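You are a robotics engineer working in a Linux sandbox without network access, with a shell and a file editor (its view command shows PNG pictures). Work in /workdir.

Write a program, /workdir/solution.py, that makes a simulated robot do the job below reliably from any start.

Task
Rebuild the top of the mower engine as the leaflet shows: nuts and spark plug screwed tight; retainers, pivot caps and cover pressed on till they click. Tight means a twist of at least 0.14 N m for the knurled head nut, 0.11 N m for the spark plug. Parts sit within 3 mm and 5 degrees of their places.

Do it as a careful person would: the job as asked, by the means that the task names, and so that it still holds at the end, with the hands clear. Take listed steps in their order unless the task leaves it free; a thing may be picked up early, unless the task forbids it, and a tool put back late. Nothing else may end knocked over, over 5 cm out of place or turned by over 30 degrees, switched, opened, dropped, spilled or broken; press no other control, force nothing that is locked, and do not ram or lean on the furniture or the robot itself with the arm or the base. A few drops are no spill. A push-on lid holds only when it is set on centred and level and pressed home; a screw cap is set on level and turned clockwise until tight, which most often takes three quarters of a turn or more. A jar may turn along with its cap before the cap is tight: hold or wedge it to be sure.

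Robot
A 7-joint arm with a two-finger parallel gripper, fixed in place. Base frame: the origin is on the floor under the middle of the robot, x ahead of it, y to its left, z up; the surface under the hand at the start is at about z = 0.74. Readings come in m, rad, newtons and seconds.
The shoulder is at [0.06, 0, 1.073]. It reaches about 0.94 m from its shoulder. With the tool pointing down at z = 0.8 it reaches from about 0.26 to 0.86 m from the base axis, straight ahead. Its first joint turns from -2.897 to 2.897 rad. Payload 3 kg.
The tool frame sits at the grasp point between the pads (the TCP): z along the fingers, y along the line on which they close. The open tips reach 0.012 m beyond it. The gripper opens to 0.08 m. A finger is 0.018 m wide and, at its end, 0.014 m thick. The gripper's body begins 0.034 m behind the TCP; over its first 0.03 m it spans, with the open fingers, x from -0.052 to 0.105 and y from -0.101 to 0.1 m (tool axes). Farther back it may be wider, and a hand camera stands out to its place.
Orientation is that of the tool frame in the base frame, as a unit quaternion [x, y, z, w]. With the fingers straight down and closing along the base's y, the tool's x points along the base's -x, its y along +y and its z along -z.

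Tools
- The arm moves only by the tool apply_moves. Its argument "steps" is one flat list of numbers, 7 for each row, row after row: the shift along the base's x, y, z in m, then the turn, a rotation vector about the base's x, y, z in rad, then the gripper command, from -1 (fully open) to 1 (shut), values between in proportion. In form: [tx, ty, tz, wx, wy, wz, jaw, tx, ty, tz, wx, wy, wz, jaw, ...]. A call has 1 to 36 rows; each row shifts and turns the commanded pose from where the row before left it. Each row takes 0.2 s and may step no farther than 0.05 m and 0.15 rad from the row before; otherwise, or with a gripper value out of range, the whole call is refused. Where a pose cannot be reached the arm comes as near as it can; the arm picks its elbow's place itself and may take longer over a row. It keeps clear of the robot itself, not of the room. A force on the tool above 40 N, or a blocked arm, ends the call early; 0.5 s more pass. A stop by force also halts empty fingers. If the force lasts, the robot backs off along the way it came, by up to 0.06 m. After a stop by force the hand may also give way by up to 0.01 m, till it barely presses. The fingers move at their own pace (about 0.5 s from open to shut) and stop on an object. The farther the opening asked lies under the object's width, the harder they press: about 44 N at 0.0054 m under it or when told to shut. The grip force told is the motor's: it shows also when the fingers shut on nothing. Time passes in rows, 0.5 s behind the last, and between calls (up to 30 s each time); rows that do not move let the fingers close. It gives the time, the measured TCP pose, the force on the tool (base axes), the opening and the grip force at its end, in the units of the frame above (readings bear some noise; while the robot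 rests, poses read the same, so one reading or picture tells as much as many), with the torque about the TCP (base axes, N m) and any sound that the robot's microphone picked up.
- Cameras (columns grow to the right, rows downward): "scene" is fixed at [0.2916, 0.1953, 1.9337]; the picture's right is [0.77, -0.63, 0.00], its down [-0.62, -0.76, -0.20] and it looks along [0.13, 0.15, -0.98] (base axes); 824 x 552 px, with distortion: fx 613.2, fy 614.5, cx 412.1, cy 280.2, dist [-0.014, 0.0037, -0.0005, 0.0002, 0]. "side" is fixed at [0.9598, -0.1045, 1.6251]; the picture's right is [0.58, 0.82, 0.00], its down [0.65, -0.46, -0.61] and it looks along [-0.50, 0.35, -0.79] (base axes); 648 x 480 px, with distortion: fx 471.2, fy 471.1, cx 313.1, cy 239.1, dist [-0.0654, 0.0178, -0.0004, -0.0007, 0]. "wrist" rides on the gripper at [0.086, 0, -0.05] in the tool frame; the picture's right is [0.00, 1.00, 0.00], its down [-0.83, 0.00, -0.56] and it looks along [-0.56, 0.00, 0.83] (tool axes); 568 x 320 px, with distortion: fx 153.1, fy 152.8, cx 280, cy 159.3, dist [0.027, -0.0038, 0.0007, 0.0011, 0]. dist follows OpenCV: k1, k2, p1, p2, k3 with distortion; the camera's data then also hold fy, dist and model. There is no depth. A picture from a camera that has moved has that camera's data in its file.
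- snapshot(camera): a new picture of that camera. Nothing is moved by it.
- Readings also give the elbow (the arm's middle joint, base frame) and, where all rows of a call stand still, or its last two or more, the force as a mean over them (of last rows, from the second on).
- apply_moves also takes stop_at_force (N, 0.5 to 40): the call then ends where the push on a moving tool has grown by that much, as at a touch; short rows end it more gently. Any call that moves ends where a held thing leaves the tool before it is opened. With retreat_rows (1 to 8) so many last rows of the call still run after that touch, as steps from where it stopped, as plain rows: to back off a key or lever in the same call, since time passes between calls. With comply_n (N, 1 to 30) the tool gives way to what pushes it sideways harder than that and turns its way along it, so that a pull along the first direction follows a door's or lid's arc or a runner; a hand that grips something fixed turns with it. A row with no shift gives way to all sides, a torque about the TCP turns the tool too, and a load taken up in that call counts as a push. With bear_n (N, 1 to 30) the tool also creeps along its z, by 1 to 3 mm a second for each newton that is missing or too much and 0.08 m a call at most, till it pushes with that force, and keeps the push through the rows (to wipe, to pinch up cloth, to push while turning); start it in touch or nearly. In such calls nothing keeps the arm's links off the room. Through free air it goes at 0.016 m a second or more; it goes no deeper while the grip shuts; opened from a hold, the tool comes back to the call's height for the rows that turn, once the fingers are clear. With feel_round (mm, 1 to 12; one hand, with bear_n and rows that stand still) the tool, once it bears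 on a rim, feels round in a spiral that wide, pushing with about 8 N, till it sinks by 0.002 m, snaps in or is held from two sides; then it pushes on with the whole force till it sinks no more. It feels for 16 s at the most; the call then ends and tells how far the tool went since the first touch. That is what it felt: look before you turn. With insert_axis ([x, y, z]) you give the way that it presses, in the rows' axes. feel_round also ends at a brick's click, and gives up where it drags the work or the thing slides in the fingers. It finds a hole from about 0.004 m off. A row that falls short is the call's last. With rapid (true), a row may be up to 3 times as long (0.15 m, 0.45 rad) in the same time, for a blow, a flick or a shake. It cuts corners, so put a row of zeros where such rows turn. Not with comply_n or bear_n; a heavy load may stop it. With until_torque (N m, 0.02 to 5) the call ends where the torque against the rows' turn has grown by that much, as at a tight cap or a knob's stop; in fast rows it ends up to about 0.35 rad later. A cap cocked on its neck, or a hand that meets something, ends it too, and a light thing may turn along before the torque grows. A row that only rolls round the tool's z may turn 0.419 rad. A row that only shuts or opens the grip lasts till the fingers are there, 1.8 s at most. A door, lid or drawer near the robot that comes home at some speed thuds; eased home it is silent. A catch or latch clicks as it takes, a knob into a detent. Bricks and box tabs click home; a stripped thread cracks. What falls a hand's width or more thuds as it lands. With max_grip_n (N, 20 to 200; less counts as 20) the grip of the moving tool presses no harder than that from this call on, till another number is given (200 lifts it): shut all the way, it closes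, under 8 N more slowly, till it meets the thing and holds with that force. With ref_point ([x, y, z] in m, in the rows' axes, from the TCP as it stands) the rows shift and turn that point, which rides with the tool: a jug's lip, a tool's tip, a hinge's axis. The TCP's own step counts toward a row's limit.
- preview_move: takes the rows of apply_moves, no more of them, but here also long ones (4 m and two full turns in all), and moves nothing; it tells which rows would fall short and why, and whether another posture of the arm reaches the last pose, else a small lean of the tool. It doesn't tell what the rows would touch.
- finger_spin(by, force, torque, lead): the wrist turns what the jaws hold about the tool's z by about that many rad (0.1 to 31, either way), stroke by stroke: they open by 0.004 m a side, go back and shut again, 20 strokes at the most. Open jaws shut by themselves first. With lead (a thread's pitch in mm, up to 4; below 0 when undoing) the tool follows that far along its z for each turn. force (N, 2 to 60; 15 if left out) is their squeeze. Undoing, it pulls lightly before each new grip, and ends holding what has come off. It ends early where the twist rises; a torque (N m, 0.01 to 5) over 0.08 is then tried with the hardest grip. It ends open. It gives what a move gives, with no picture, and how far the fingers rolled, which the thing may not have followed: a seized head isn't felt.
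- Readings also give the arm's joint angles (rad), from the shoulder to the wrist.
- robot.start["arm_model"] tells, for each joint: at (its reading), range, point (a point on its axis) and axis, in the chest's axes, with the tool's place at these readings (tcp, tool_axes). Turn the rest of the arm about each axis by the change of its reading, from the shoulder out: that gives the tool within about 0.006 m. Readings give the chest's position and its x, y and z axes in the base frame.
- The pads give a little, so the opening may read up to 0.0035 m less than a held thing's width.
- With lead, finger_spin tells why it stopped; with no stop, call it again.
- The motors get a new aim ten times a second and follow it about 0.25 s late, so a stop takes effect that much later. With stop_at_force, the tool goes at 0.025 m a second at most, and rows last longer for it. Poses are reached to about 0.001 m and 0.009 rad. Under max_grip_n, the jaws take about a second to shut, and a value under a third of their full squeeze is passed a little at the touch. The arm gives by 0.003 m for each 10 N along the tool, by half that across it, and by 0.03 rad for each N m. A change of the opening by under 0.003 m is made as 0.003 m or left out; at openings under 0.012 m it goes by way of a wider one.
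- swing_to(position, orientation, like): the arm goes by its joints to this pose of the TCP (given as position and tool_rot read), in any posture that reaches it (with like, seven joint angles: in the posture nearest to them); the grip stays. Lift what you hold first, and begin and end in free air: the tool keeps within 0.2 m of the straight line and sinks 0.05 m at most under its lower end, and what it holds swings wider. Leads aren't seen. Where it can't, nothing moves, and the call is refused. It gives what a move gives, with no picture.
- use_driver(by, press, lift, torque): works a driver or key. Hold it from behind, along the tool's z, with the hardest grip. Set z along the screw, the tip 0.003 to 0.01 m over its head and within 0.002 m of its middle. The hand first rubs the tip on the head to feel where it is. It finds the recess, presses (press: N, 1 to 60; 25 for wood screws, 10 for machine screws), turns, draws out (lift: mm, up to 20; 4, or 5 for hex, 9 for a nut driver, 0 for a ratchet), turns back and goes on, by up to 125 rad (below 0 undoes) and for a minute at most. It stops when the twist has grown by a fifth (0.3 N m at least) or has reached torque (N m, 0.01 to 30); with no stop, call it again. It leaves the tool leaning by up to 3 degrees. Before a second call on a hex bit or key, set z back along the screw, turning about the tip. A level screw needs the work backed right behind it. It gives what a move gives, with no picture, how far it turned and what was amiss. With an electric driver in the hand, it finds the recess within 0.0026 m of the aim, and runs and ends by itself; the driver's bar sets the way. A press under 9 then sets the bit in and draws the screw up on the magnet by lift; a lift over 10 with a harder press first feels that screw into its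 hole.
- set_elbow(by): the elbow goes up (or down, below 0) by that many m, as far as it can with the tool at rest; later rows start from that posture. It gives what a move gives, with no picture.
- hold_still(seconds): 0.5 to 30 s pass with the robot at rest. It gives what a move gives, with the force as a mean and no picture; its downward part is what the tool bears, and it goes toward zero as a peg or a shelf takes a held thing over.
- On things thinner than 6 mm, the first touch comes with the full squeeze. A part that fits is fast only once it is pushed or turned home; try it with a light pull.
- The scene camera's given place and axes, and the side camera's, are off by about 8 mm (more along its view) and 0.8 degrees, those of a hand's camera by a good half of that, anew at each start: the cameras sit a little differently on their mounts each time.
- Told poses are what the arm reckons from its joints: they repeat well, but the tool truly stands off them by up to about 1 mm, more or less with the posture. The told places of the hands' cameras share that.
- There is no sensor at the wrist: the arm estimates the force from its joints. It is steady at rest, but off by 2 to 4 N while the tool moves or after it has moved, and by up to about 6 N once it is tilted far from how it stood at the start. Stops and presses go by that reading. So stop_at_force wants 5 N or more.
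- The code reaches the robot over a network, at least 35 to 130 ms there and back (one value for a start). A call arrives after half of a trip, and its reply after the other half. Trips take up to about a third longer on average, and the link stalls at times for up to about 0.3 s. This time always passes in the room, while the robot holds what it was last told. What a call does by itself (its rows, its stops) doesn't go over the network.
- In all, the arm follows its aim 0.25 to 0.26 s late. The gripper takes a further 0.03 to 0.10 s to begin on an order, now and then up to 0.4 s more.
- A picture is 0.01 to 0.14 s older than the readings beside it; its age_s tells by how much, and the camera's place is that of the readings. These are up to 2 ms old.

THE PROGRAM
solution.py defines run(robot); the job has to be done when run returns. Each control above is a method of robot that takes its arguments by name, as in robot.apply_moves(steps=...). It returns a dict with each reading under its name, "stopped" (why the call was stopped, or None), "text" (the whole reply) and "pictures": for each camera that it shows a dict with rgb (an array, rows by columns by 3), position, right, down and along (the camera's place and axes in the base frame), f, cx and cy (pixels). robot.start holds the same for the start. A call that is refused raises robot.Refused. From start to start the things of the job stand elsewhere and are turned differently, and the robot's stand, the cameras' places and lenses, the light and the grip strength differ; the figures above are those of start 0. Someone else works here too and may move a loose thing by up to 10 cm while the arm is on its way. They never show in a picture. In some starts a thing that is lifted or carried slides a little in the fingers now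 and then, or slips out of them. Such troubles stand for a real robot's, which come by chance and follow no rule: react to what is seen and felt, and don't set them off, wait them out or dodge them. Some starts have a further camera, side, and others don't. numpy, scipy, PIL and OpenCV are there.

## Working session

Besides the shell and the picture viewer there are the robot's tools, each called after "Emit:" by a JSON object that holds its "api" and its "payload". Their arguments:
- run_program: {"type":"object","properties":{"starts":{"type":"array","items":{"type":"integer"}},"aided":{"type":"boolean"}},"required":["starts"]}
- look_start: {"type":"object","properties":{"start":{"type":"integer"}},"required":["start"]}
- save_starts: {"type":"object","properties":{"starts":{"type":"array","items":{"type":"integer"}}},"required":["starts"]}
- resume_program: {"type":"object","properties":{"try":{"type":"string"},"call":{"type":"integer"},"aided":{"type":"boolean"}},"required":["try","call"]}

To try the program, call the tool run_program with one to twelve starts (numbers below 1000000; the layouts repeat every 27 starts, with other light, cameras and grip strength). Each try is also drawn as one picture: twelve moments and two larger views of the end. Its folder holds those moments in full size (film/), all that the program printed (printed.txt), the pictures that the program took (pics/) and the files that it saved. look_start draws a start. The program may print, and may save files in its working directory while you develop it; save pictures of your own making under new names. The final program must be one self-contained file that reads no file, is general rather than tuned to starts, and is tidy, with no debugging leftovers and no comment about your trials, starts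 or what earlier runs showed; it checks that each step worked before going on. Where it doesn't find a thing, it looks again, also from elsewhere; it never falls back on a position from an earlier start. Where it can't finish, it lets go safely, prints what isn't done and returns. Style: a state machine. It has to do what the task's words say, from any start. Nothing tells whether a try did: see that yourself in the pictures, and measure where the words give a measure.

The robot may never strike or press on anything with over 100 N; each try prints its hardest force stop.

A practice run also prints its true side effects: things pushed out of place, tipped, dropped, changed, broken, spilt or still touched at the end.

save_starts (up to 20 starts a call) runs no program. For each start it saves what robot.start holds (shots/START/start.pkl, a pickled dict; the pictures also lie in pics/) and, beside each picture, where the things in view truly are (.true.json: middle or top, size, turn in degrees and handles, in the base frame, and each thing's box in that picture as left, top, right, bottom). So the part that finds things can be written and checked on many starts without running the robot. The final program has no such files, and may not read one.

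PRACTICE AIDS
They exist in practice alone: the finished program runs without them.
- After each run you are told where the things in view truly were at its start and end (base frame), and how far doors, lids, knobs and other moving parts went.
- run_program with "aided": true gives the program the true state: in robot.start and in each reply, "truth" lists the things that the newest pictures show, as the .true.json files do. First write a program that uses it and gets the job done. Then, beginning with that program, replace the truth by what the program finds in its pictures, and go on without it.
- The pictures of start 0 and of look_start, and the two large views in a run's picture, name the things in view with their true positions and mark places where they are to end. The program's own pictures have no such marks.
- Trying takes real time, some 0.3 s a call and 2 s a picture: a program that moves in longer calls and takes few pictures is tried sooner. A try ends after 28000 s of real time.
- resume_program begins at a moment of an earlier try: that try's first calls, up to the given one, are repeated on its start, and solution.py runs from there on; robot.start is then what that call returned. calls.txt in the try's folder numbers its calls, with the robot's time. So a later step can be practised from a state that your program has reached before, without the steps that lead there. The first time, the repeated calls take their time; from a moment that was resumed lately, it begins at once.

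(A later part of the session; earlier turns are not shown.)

```bash
cd /workdir; ls; ls src tmp dev; wc -l src/*; cat tmp/hook.py; cat dev/build.py dev/trailer.py dev/ed.py
```

```text
dev
pics
runs
shots
solution.py
src
start0
tmp
dev:
__pycache__
base0.py
build.py
calall.py
det.py
devkit.py
ed.py
exp.py
fit.py
lib.py
plan1.py
plan2.py
rec.py
show.py
stats.py
t1.py
trailer.py
u.py
v1.py
v2.py

src:
a_base.py
b_kin.py
c_view.py
d_fit.py
e_parts.py
f_find.py
g_arm.py
h_plan.py
i_bench.py
j_skills.py
k_job.py

tmp:
_all.py
a.png
b.png
block.pkl
c.png
cal.pkl
d1.txt
d2.txt
head.pkl
hook.py
leaf.png
m.py
mont0.png
mont1.png
mont2.png
resume.txt
things0.pkl
things1.pkl
things10.pkl
things11.pkl
things12.pkl
things13.pkl
things14.pkl
things15.pkl
things16.pkl
things17.pkl
things18.pkl
things19.pkl
things2.pkl
things20.pkl
things21.pkl
things22.pkl
things23.pkl
things24.pkl
things25.pkl
things26.pkl
things3.pkl
things4.pkl
things5.pkl
things6.pkl
things7.pkl
things8.pkl
things9.pkl
  115 src/a_base.py
  148 src/b_kin.py
  160 src/c_view.py
  200 src/d_fit.py
  144 src/e_parts.py
  133 src/f_find.py
  114 src/g_arm.py
  207 src/h_plan.py
  256 src/i_bench.py
  406 src/j_skills.py
  109 src/k_job.py
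 1992 total
def trial(job):
    arm=job.arm; gasket,=job.all_of(GASKET); stand,=job.all_of(STAND)
    job.view_from([Pose(gasket.pose(-8, 10, 90), pointing(gasket.pose.yaw + 90 * DEG))]); job.sight(gasket); stand.pose=gasket.pose
    arm.opening=0
    def back():
        arm.glide(Pose(stand.pose(-15,10,80),arm.aim.R)); job.measure_gasket(gasket,stand); note('offset',at=stand.pose.local(gasket.pose.p),yaw=(gasket.pose.yaw-stand.pose.yaw)/DEG)
    def top(x):
        f=Pose(gasket.pose(x,10,12),arm.aim.R); arm.settle(f.raised(6)); arm.touch(f.raised(-4),5,2); note('touch',above=job.above(f),F=arm.force); return arm.pose
    for mode,d,depth in (('pos',-25,.5),('pos',25,.5),('pos',-25,1.0),('pos',25,1.0),('bear',-25,2),('bear',25,2),('bear',-25,6),('bear',25,6),('edge',-27,.9),('edge',27,.9)):
        f=top(16 if d<0 else 25); x=gasket.pose.R[:,0]*MM; note('---',mode,d,depth)
        if mode=='pos': arm.follow([f.raised(-depth),f.raised(-depth).shifted(x*d)],2); note('F',F=arm.force,z=job.above(f))
        elif mode=='bear': arm.follow([f.shifted(x*d)],3,bear_n=depth)
        else:
            s=Pose(np.r_[gasket.pose(-np.sign(d)*78,10)[:2],f.p[2]],f.R); arm.glide(f.raised(5),s.raised(5)); arm.settle(s.raised(-depth)); note('z',z=job.above(f)); arm.follow([s.raised(-depth).shifted(x*(d+np.sign(d)*4))],3); note('F',F=arm.force,z=job.above(f))
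        arm.glide(arm.aim.raised(10)); back()
trial(job); job.state=State.DONE
import glob,sys,re
src=''.join(open(f).read() for f in sorted(glob.glob('/workdir/src/*.py')))
if 'final' in sys.argv:
    src=re.sub(r'^ *(note|checkpoint)\(.*\n','',src,flags=re.M)
else: src+=open('/workdir/dev/trailer.py').read()
compile(src,'solution.py','exec')
open('/workdir/solution.py','w').write(src); print(len(src.split('\n')),'lines')


# ---- development only
import sys as _sys
_sys.path.insert(0, '/workdir/dev')
import devkit as _dk
_dk.G = globals()
note, checkpoint, run = _dk.note, _dk.checkpoint, _dk.run
def sub(f,a,b,n=1):
    import glob
    f=glob.glob(f'/workdir/src/{f}_*.py')[0] if len(f)==1 else f
    s=open(f).read(); assert a in s,(f,a); assert n==0 or s.count(a)==1,(f,a,s.count(a)); open(f,'w').write(s.replace(a,b))
def redef(f,name,new):
    """replace a def (function or method) by new text"""
    import glob,re
    f=glob.glob(f'/workdir/src/{f}_*.py')[0]
    L=open(f).read().split('\n'); k=[i for i,l in enumerate(L) if re.match(r' *def %s\('%name,l)]; assert len(k)==1,(name,k); k=k[0]
    ind=len(L[k])-len(L[k].lstrip()); e=k+1
    while e<len(L) and (not L[e].strip() or len(L[e])-len(L[e].lstrip())>ind): e+=1
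    while not L[e-1].strip(): e-=1
    L[k:e]=new.strip('\n').split('\n') if new.strip() else []
    open(f,'w').write('\n'.join(L))
```

```bash
cd /workdir; cat src/a_*.py src/b_*.py src/c_*.py
```

```text
"""Rebuilds the top of a mower engine: gasket, head, nuts, plug, valve gear and cover.

Lengths are metres in the robot's base frame, except for the drawings of the parts and of the
hand, which are in millimetres. The engine's frame has its origin in the middle of the bore, +y
toward the push rod holes and +z up; the gasket and the head use the same frame.
"""
import itertools
from copy import copy
from dataclasses import dataclass, field, replace
from enum import Enum, auto

import cv2
import numpy as np
from scipy import ndimage
from scipy.spatial.transform import Rotation

MM = 1e-3
DEG = np.pi / 180
UP = np.array([0.0, 0.0, 1.0])


class Trouble(Exception):
    """A step did not work; the state machine decides what comes next."""


# ------------------------------------------------------------------------------------------------
# Poses
# ------------------------------------------------------------------------------------------------

def turn(axis, angle):
    return Rotation.from_rotvec(np.multiply(axis, angle)).as_matrix()


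def rotvec(matrix):
    return Rotation.from_matrix(matrix).as_rotvec()


def wrap(angle, period=2 * np.pi):
    return (angle + period / 2) % period - period / 2


def unit(v):
    return np.asarray(v, float) / (np.linalg.norm(v, axis=-1, keepdims=True) + 1e-12)


def heading(angle):
    return np.array([np.cos(angle), np.sin(angle), 0.0])


def pointing(yaw, pitch=0.0):
    """Tool axes with the camera looking toward yaw and the fingers leant that way by pitch."""
    return turn(UP, yaw) @ turn([0, -1, 0], pitch) @ np.diag([-1.0, 1.0, -1.0])


def bearing(R):
    """The yaw toward which the camera of a tool with these axes looks."""
    return Pose(UP, R @ pointing(0).T).yaw


class Pose:
    """A place p and axes R; pose(x, y, z) is the point with these local millimetres."""

    def __init__(self, p, R=np.eye(3)):
        self.p, self.R = np.array(p, float), np.array(R, float)

    @staticmethod
    def flat(x, y, z, yaw=0.0):
        return Pose([x, y, z], turn(UP, yaw))

    @property
    def yaw(self):
        return np.arctan2(self.R[1, 0] - self.R[0, 1], self.R[0, 0] + self.R[1, 1])

    @property
    def tilt(self):
        return np.arccos(np.clip(self.R[2, 2], -1, 1))

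    def __call__(self, x=0.0, y=0.0, z=0.0):
        return self.p + self.R @ [x, y, z] * MM

    def __matmul__(self, other):
        return Pose(self.p + self.R @ other.p, self.R @ other.R)

    def inverse(self):
        return Pose(-self.R.T @ self.p, self.R.T)

    def points(self, local):
        return self.p + np.asarray(local) @ self.R.T * MM

    def local(self, points):
        return (np.asarray(points) - self.p) @ self.R / MM

    def shifted(self, shift):
        return Pose(self.p + shift, self.R)

    def raised(self, millimetres):
        return self.shifted(UP * millimetres * MM)

    def moved(self, x=0.0, y=0.0, z=0.0, yaw=0.0):
        return Pose(self(x, y, z), self.R @ turn(UP, yaw))

    def level(self):
        return Pose(self.p, turn(UP, self.yaw))

    def spun(self, angle, about=None):
        """Turned about the upright line through a point, or through its own place."""
        about = self.p if about is None else about
        return Pose(about + turn(UP, angle) @ (self.p - about), turn(UP, angle) @ self.R)


def apart(a, b):
    """Horizontal distance in millimetres."""
    return float(np.linalg.norm((np.asarray(a) - b)[:2])) / MM


# ------------------------------------------------------------------------------------------------
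# The arm's shape and its joints
# ------------------------------------------------------------------------------------------------

def lattice(xs, ys, zs, radius):
    return np.array([(x, y, z, radius) for x in xs for y in ys for z in zs], float)


# Balls (x, y, z, radius) in the tool frame. FINGER is the +y finger with the jaws shut.
FINGER = np.vstack([lattice((-9, 0, 9), (0, 7, 14), (12,), 0)]
                   + [lattice((-4.5, 4.5), (4.5, thick - 4.5), (z,), 4.6) for z, thick in
                      ((7, 14), (1, 14.5), (-5, 16), (-12, 19), (-19, 22), (-26, 25), (-32, 27))])
HAND = np.vstack([lattice(np.linspace(-22, 22, 5), np.linspace(-100, 100, 21), (-35,), 1),
                  lattice((-14, 14), np.linspace(-88, 88, 9), (-52, -76), 16),
                  lattice((0,), np.linspace(-70, 70, 7), (-98,), 33),
                  lattice((-42,), (-12, 0, 12), (-50, -65, -80), 12),
                  lattice((-52,), (-22, 0, 22), (-40,), 0),
                  lattice((93,), (0,), (-61,), 24), lattice((45, 70), (-8, 8), (-72, -95), 20),
                  lattice((0,), (0,), (-140, -175, -210, -245), 49)])
# Balls along the forearm (toward the wrist, along the wrist's hinge, radius) from the wrist.
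FOREARM = np.array([(-384, 0, 62), (-340, 0, 60), (-300, 0, 58), (-260, 0, 58), (-220, 8, 56),
                    (-185, 35, 46), (-150, 68, 38), (-115, 82, 38), (-80, 86, 40), (-45, 84, 46),
                    (0, 74, 56), (0, 35, 52), (0, -5, 54)], float)


def hand_balls(gap, care):
    """The hand's balls at this opening, each swollen by the room that it wants around it."""
    finger = FINGER + [0, gap / 2, 0, 1.5]
    return np.vstack([finger, finger * [1, -1, 1, 1], HAND + [0, 0, 0, care]])


class Chain:
    """Forward and inverse kinematics from the robot's own description, for many poses at once."""

    JOINT_ROOM = np.array([0.1, 0.1, 0.1, 0.1, 0.1, 0.1, 0.2])

    def __init__(self, start):
        model = start["arm_model"]
        chest = Pose(start["chest position"], np.transpose(start["chest axes"]))
        self.at = np.array(model["at"])
        self.low, self.high = np.transpose(model["range"])
        self.point = chest.points(np.array(model["point"]) / MM)
        self.axis = unit(np.array(model["axis"]) @ chest.R.T)
        self.tool = chest @ Pose(model["tcp"], Rotation.from_matrix(
            np.transpose(model["tool_axes"])).as_matrix())
        self.shoulder = self.point[1]
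        self.cross = np.array([np.cross(np.eye(3), a) for a in self.axis])

    def azimuth(self, p):
        return np.arctan2(p[..., 1] - self.shoulder[1], p[..., 0] - self.shoulder[0])

    def radius(self, p):
        return np.linalg.norm((p - self.shoulder)[..., :2], axis=-1)

    def forward(self, q):
        """Tool places, tool axes, joint points and joint axes for the postures q."""
        R, t = np.tile(np.eye(3), (len(q), 1, 1)), np.zeros((len(q), 3))
        points, axes = [], []
        for point, axis, K, angle in zip(self.point, self.axis, self.cross, (q - self.at).T):
            points.append(R @ point + t)
            axes.append(R @ axis)
            angle = angle[:, None, None]
            R = R @ (np.eye(3) + np.sin(angle) * K + (1 - np.cos(angle)) * (K @ K))
            t = points[-1] - R @ point
        return R @ self.tool.p + t, R @ self.tool.R, np.stack(points, 1), np.stack(axes, 1)

    def guess(self, p, R):
        """A plain elbow-up posture near each pose, with the last joint inside its range."""
        azimuth = self.azimuth(p - 0.2 * R[:, :, 2])
        q = np.tile([0.0, 0.4, 0.0, 1.8, 0.0, 0.94, 0.0], (len(p), 1))
        q[:, 0] = azimuth
        ahead = self.forward(q)[1]
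        roll = np.arctan2(np.sum(R[:, :, 0] * ahead[:, :, 1] - R[:, :, 1] * ahead[:, :, 0], 1),
                          np.sum(R[:, :, 0] * ahead[:, :, 0] + R[:, :, 1] * ahead[:, :, 1], 1))
        middle = (self.low[6] + self.high[6]) / 2
        q[:, 6] = middle + wrap(roll - middle)
        return q

    def solve(self, poses, swivel=None, seed=None):
        """Postures for these poses, and which are good; swivel leans the elbow's hinge."""
        p, R = np.array([pose.p for pose in poses]), np.array([pose.R for pose in poses])
        q = self.guess(p, R) if seed is None else np.broadcast_to(seed, (len(p), 7)).copy()
        if swivel is None:
            swivel = self.forward(q)[3][:, 3, 2]
        for _ in range(40):
            at, axes_now, points, axes = self.forward(q)
            error = np.c_[p - at, 0.3 * rotvec(R @ axes_now.transpose(0, 2, 1)),
                          0.1 * (swivel - axes[:, 3, 2])]
            if abs(error).max() < 2e-5:
                break
            lean = np.cross(axes, axes[:, 3:4])[:, :, 2:] * (np.arange(7) < 3)[:, None]
            J = np.concatenate([np.cross(axes, at[:, None] - points), 0.3 * axes, 0.1 * lean], 2)
            step = np.linalg.solve(J @ J.transpose(0, 2, 1) + 1e-4 * np.eye(7),
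                                   J @ error[:, :, None])[:, :, 0]
            step /= np.maximum(1, abs(step).max(1, keepdims=True) / 0.4)
            q = np.clip(q + step, self.low + self.JOINT_ROOM, self.high - self.JOINT_ROOM)
        return q, (abs(error[:, :6]).max(1) < 5e-4) & (q[:, 3] > 0.62)

    def arm_balls(self, q):
        """Centres (posture, ball, 3) and radii of balls that cover the forearm and the wrist."""
        _, _, points, axes = self.forward(q)
        wrist, along, hinge = points[:, 5, None], axes[:, 4, None], axes[:, 5, None]
        centres = wrist + (FOREARM[:, :1] * along + FOREARM[:, 1:2] * hinge) * MM
        elbow = points[:, 3, None] + np.array([[-55], [55]]) * axes[:, 3, None] * MM
        return np.concatenate([centres, elbow], 1), np.r_[FOREARM[:, 2], 62, 62]


# ------------------------------------------------------------------------------------------------
# Obstacles
# ------------------------------------------------------------------------------------------------

def box_points(low, high):
    return np.array(list(itertools.product(*zip(low, high))), float)


class Solid:
    """A box between two corners in a pose's frame, swollen sideways by a radius."""

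    def __init__(self, pose, low, high, radius=0.0):
        low, high = np.array(low, float), np.array(high, float)
        self.pose = Pose(pose(*(low + high) / 2), pose.R)
        self.half, self.radius = (high - low) / 2, radius
        self.reach = np.linalg.norm(self.half) + radius

    def corners(self):
        half = self.half + [self.radius, self.radius, 0]
        return self.pose.points(box_points(-half, half))

    def distance(self, points):
        """Signed distance in millimetres."""
        d = abs(self.pose.local(points)) - self.half
        side = (np.hypot(np.maximum(d[..., 0], 0), np.maximum(d[..., 1], 0))
                + np.minimum(np.maximum(d[..., 0], d[..., 1]), 0) - self.radius)
        return (np.hypot(np.maximum(side, 0), np.maximum(d[..., 2], 0))
                + np.minimum(np.maximum(side, d[..., 2]), 0))


def room(solids, centres, radii, enough=40.0):
    """Least free space (mm, at most enough) between each set of balls and the solids."""
    least = np.full(len(centres), enough)
    low, high = centres.min((0, 1)), centres.max((0, 1))
    for solid in solids:
        nearest = np.clip(solid.pose.p, low, high)
        if np.linalg.norm(nearest - solid.pose.p) / MM < solid.reach + radii.max() + enough:
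            least = np.minimum(least, (solid.distance(centres) - radii).min(1))
    return least


# ------------------------------------------------------------------------------------------------
# Pictures
# ------------------------------------------------------------------------------------------------

class View:
    """One picture with its lens and place. mount is the camera's offset from its told place."""

    def __init__(self, picture, mount=None, hand=None, gap=80.0):
        self.rgb = np.asarray(picture["rgb"], np.float32)
        self.height, self.width = self.rgb.shape[:2]
        self.focal = np.array([picture["f"], picture.get("fy", picture["f"])])
        self.centre = np.array([picture["cx"], picture["cy"]])
        self.lens = np.array(picture.get("dist", np.zeros(5)), float)
        axes = np.transpose([picture[k] for k in ("right", "down", "along")])
        self.told = Pose(picture["position"], Rotation.from_matrix(axes).as_matrix())
        self.mount = np.zeros(6) if mount is None else mount
        self.hand, self.gap = hand, gap
        self.widest = 1.08 * np.linalg.norm([self.width, self.height] / self.focal) / 2
        self.cache = {}

    @property
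    def camera(self):
        return self.told @ Pose(self.mount[:3], turn(self.mount[3:], 1))

    def pixels(self, points, camera=None):
        """Where the points show; those outside the lens's field go far off the picture."""
        d = (camera or self.camera).local(points)
        xy = d[..., :2] / np.maximum(d[..., 2:], 1e-3)
        r = np.sum(xy * xy, -1, keepdims=True)
        outside = r > self.widest ** 2
        r = np.minimum(r, self.widest ** 2)
        k1, k2, p1, p2, k3 = self.lens
        bent = (xy * (1 + r * (k1 + r * (k2 + r * k3)) + 2 * xy[..., :1] * p2 + 2 * xy[..., 1:] * p1)
                + r * [p2, p1])
        return np.where(outside, xy / np.maximum(1, abs(xy).max(-1, keepdims=True) / 20), bent) * self.focal + self.centre

    def rays(self, pixels):
        matrix = np.array([[self.focal[0], 0, self.centre[0]], [0, self.focal[1], self.centre[1]],
                           [0, 0, 1]])
        xy = cv2.undistortPoints(np.asarray(pixels, float).reshape(-1, 1, 2), matrix, self.lens)
        return unit(np.c_[xy[:, 0], np.ones(len(xy))] @ self.camera.R.T)

    def on_plane(self, pixels, z):
        rays, eye = self.rays(pixels), self.camera.p
        return eye + rays * ((z - eye[2]) / np.minimum(rays[:, 2:], -1e-3))

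    def sample(self, image, pixels, border=0.0):
        at = np.asarray(pixels, np.float32)
        flat = at.reshape(-1, at.shape[-2] if at.ndim > 2 else 1, 2)
        got = cv2.remap(image, flat, None, cv2.INTER_LINEAR, borderValue=(border,) * 4)
        return got.reshape(at.shape[:-1] + image.shape[2:])

    def paint(self, mask, points, value=0.0, grow=0):
        """Fills the outline of a convex set of points."""
        a, b = np.triu_indices(len(points), 1)
        share = np.linspace(0, 1, 9)[:, None, None]
        points = (points[a] * share + points[b] * (1 - share)).reshape(-1, 3)
        points = points[self.camera.local(points)[:, 2] > 5]
        if len(points) > 2:
            hull = cv2.convexHull(np.int32(self.pixels(points) * 16))
            cv2.fillConvexPoly(mask, hull, value, shift=4)
            if grow:
                cv2.polylines(mask, [hull], True, value, 2 * grow, shift=4)

    @property
    def open(self):
        """1 where the picture shows the room, 0 at its border and on the robot's own fingers."""
        if "open" not in self.cache:
            mask = np.zeros((self.height, self.width), np.float32)
            mask[3:-3, 3:-3] = 1
            if self.hand is not None:
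                for side, piece in itertools.product((-1, 1), FINGER_OUTLINE):
                    corners = (piece + [0, self.gap / 2, 0]) * [1, side, 1]
                    self.paint(mask, self.hand.points(corners), grow=1)
                mask[int(self.pixels(self.hand(24, 0, -34))[1]) - 6:] = 0
            self.cache["open"] = mask
        return self.cache["open"]

    @property
    def tint(self):
        """Redness, blueness and lightness as logarithms, zero for the table's wood."""
        if "tint" not in self.cache:
            r, g, b = np.moveaxis(np.log(self.rgb + 6), 2, 0)
            tint = np.dstack([r - g, b - g, (r + g) / 2])
            wood = (tint[..., 0] > 0.12) & (tint[..., 0] < 0.35) & (tint[..., 1] < -0.33)
            base = np.median(tint[wood], axis=0) if wood.mean() > 0.02 else (0.22, -0.43, 5.1)
            self.cache["tint"] = (tint - base).astype(np.float32)
        return self.cache["tint"]

    def coloured(self, *names):
        """1 where the nearest of the COLOURS is one of these."""
        if "colour" not in self.cache:
            self.cache["colour"] = np.argmin([np.sum(((self.tint - tint) * [1, 1, 0.3]) ** 2, -1)
                                              for tint in COLOURS.values()], 0)
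        return np.float32([name in names for name in COLOURS])[self.cache["colour"]]

    def clear_of(self, solids):
        """Like open, but also 0 where one of the solids stands in the way."""
        mask = self.open.copy()
        for solid in solids:
            self.paint(mask, solid.corners(), grow=1)
        return mask

    def without(self, solids):
        """The same picture, with what these solids cover left out."""
        view = copy(self)
        view.cache = dict(self.cache, open=self.clear_of(solids))
        return view


COLOURS = {"wood": (0, 0, 0), "shade": (0.02, -0.02, -0.6), "pale": (-0.04, 0.16, 0.05),
           "grey": (-0.2, 0.36, 0), "black": (-0.16, 0.35, -1.2), "blue": (-0.32, 0.72, -1.1),
           "brass": (0.08, -0.5, -0.3), "copper": (0.36, -0.2, -0.35), "red": (0.5, 0.06, -0.45)}


FINGER_OUTLINE = [box_points((-9.5, 0, -7), (9.5, 14.5, 12.5)),
                  np.vstack([box_points((-10, 7, -7), (10, 15, -6)),
                             box_points((-11, 12, -36), (11, 28, -34))])]


class Sheet:
    """A square grid of points on a level plane, on which pictures are laid out from above."""

    def __init__(self, views, middle, half, step, hiding=()):
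        self.views, self.middle, self.step = views, np.array(middle, float), step
        self.size = 2 * int(half / step) + 1
        self.points = self.point(*np.indices((self.size, self.size)))
        self.layers = []
        for view in views:
            pixels = view.pixels(self.points)
            distance = np.linalg.norm(self.points - view.camera.p, axis=-1)
            steep = (view.camera.p[2] - self.middle[2]) / distance
            weight = view.sample(view.clear_of(hiding), pixels) * (steep > 0.4) / distance ** 3
            self.layers.append((view, pixels, np.float32(weight)))
        self.weight = sum(weight for _, _, weight in self.layers)
        self.seen = np.float32(self.weight > 0)

    def point(self, i, j):
        offset = np.stack(np.broadcast_arrays(i - self.size // 2, j - self.size // 2, 0), -1)
        return self.middle + offset * self.step * MM

    def blend(self, image_of):
        return sum(view.sample(image_of(view), pixels) * weight
                   for view, pixels, weight in self.layers) / (self.weight + 1e-9)

    def share(self, *colours):
        return self.blend(lambda view: view.coloured(*colours))

    def mean(self, image, stencil):
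        """The mean of the image under the stencil at each cell, and how much of it is in sight."""
        stencil = np.float32(stencil) / np.sum(stencil)
        seen = cv2.filter2D(self.seen, -1, stencil, borderType=cv2.BORDER_CONSTANT)
        return cv2.filter2D(image, -1, stencil, borderType=cv2.BORDER_CONSTANT) / (seen + 1e-3), seen

    def offsets(self, reach):
        """Offsets (mm) of the cells of a stencil from its middle."""
        cells = np.arange(-int(reach / self.step) - 1, int(reach / self.step) + 2) * self.step
        return np.stack(np.meshgrid(cells, cells, [0.0], indexing="ij"), -1)[:, :, 0]
```

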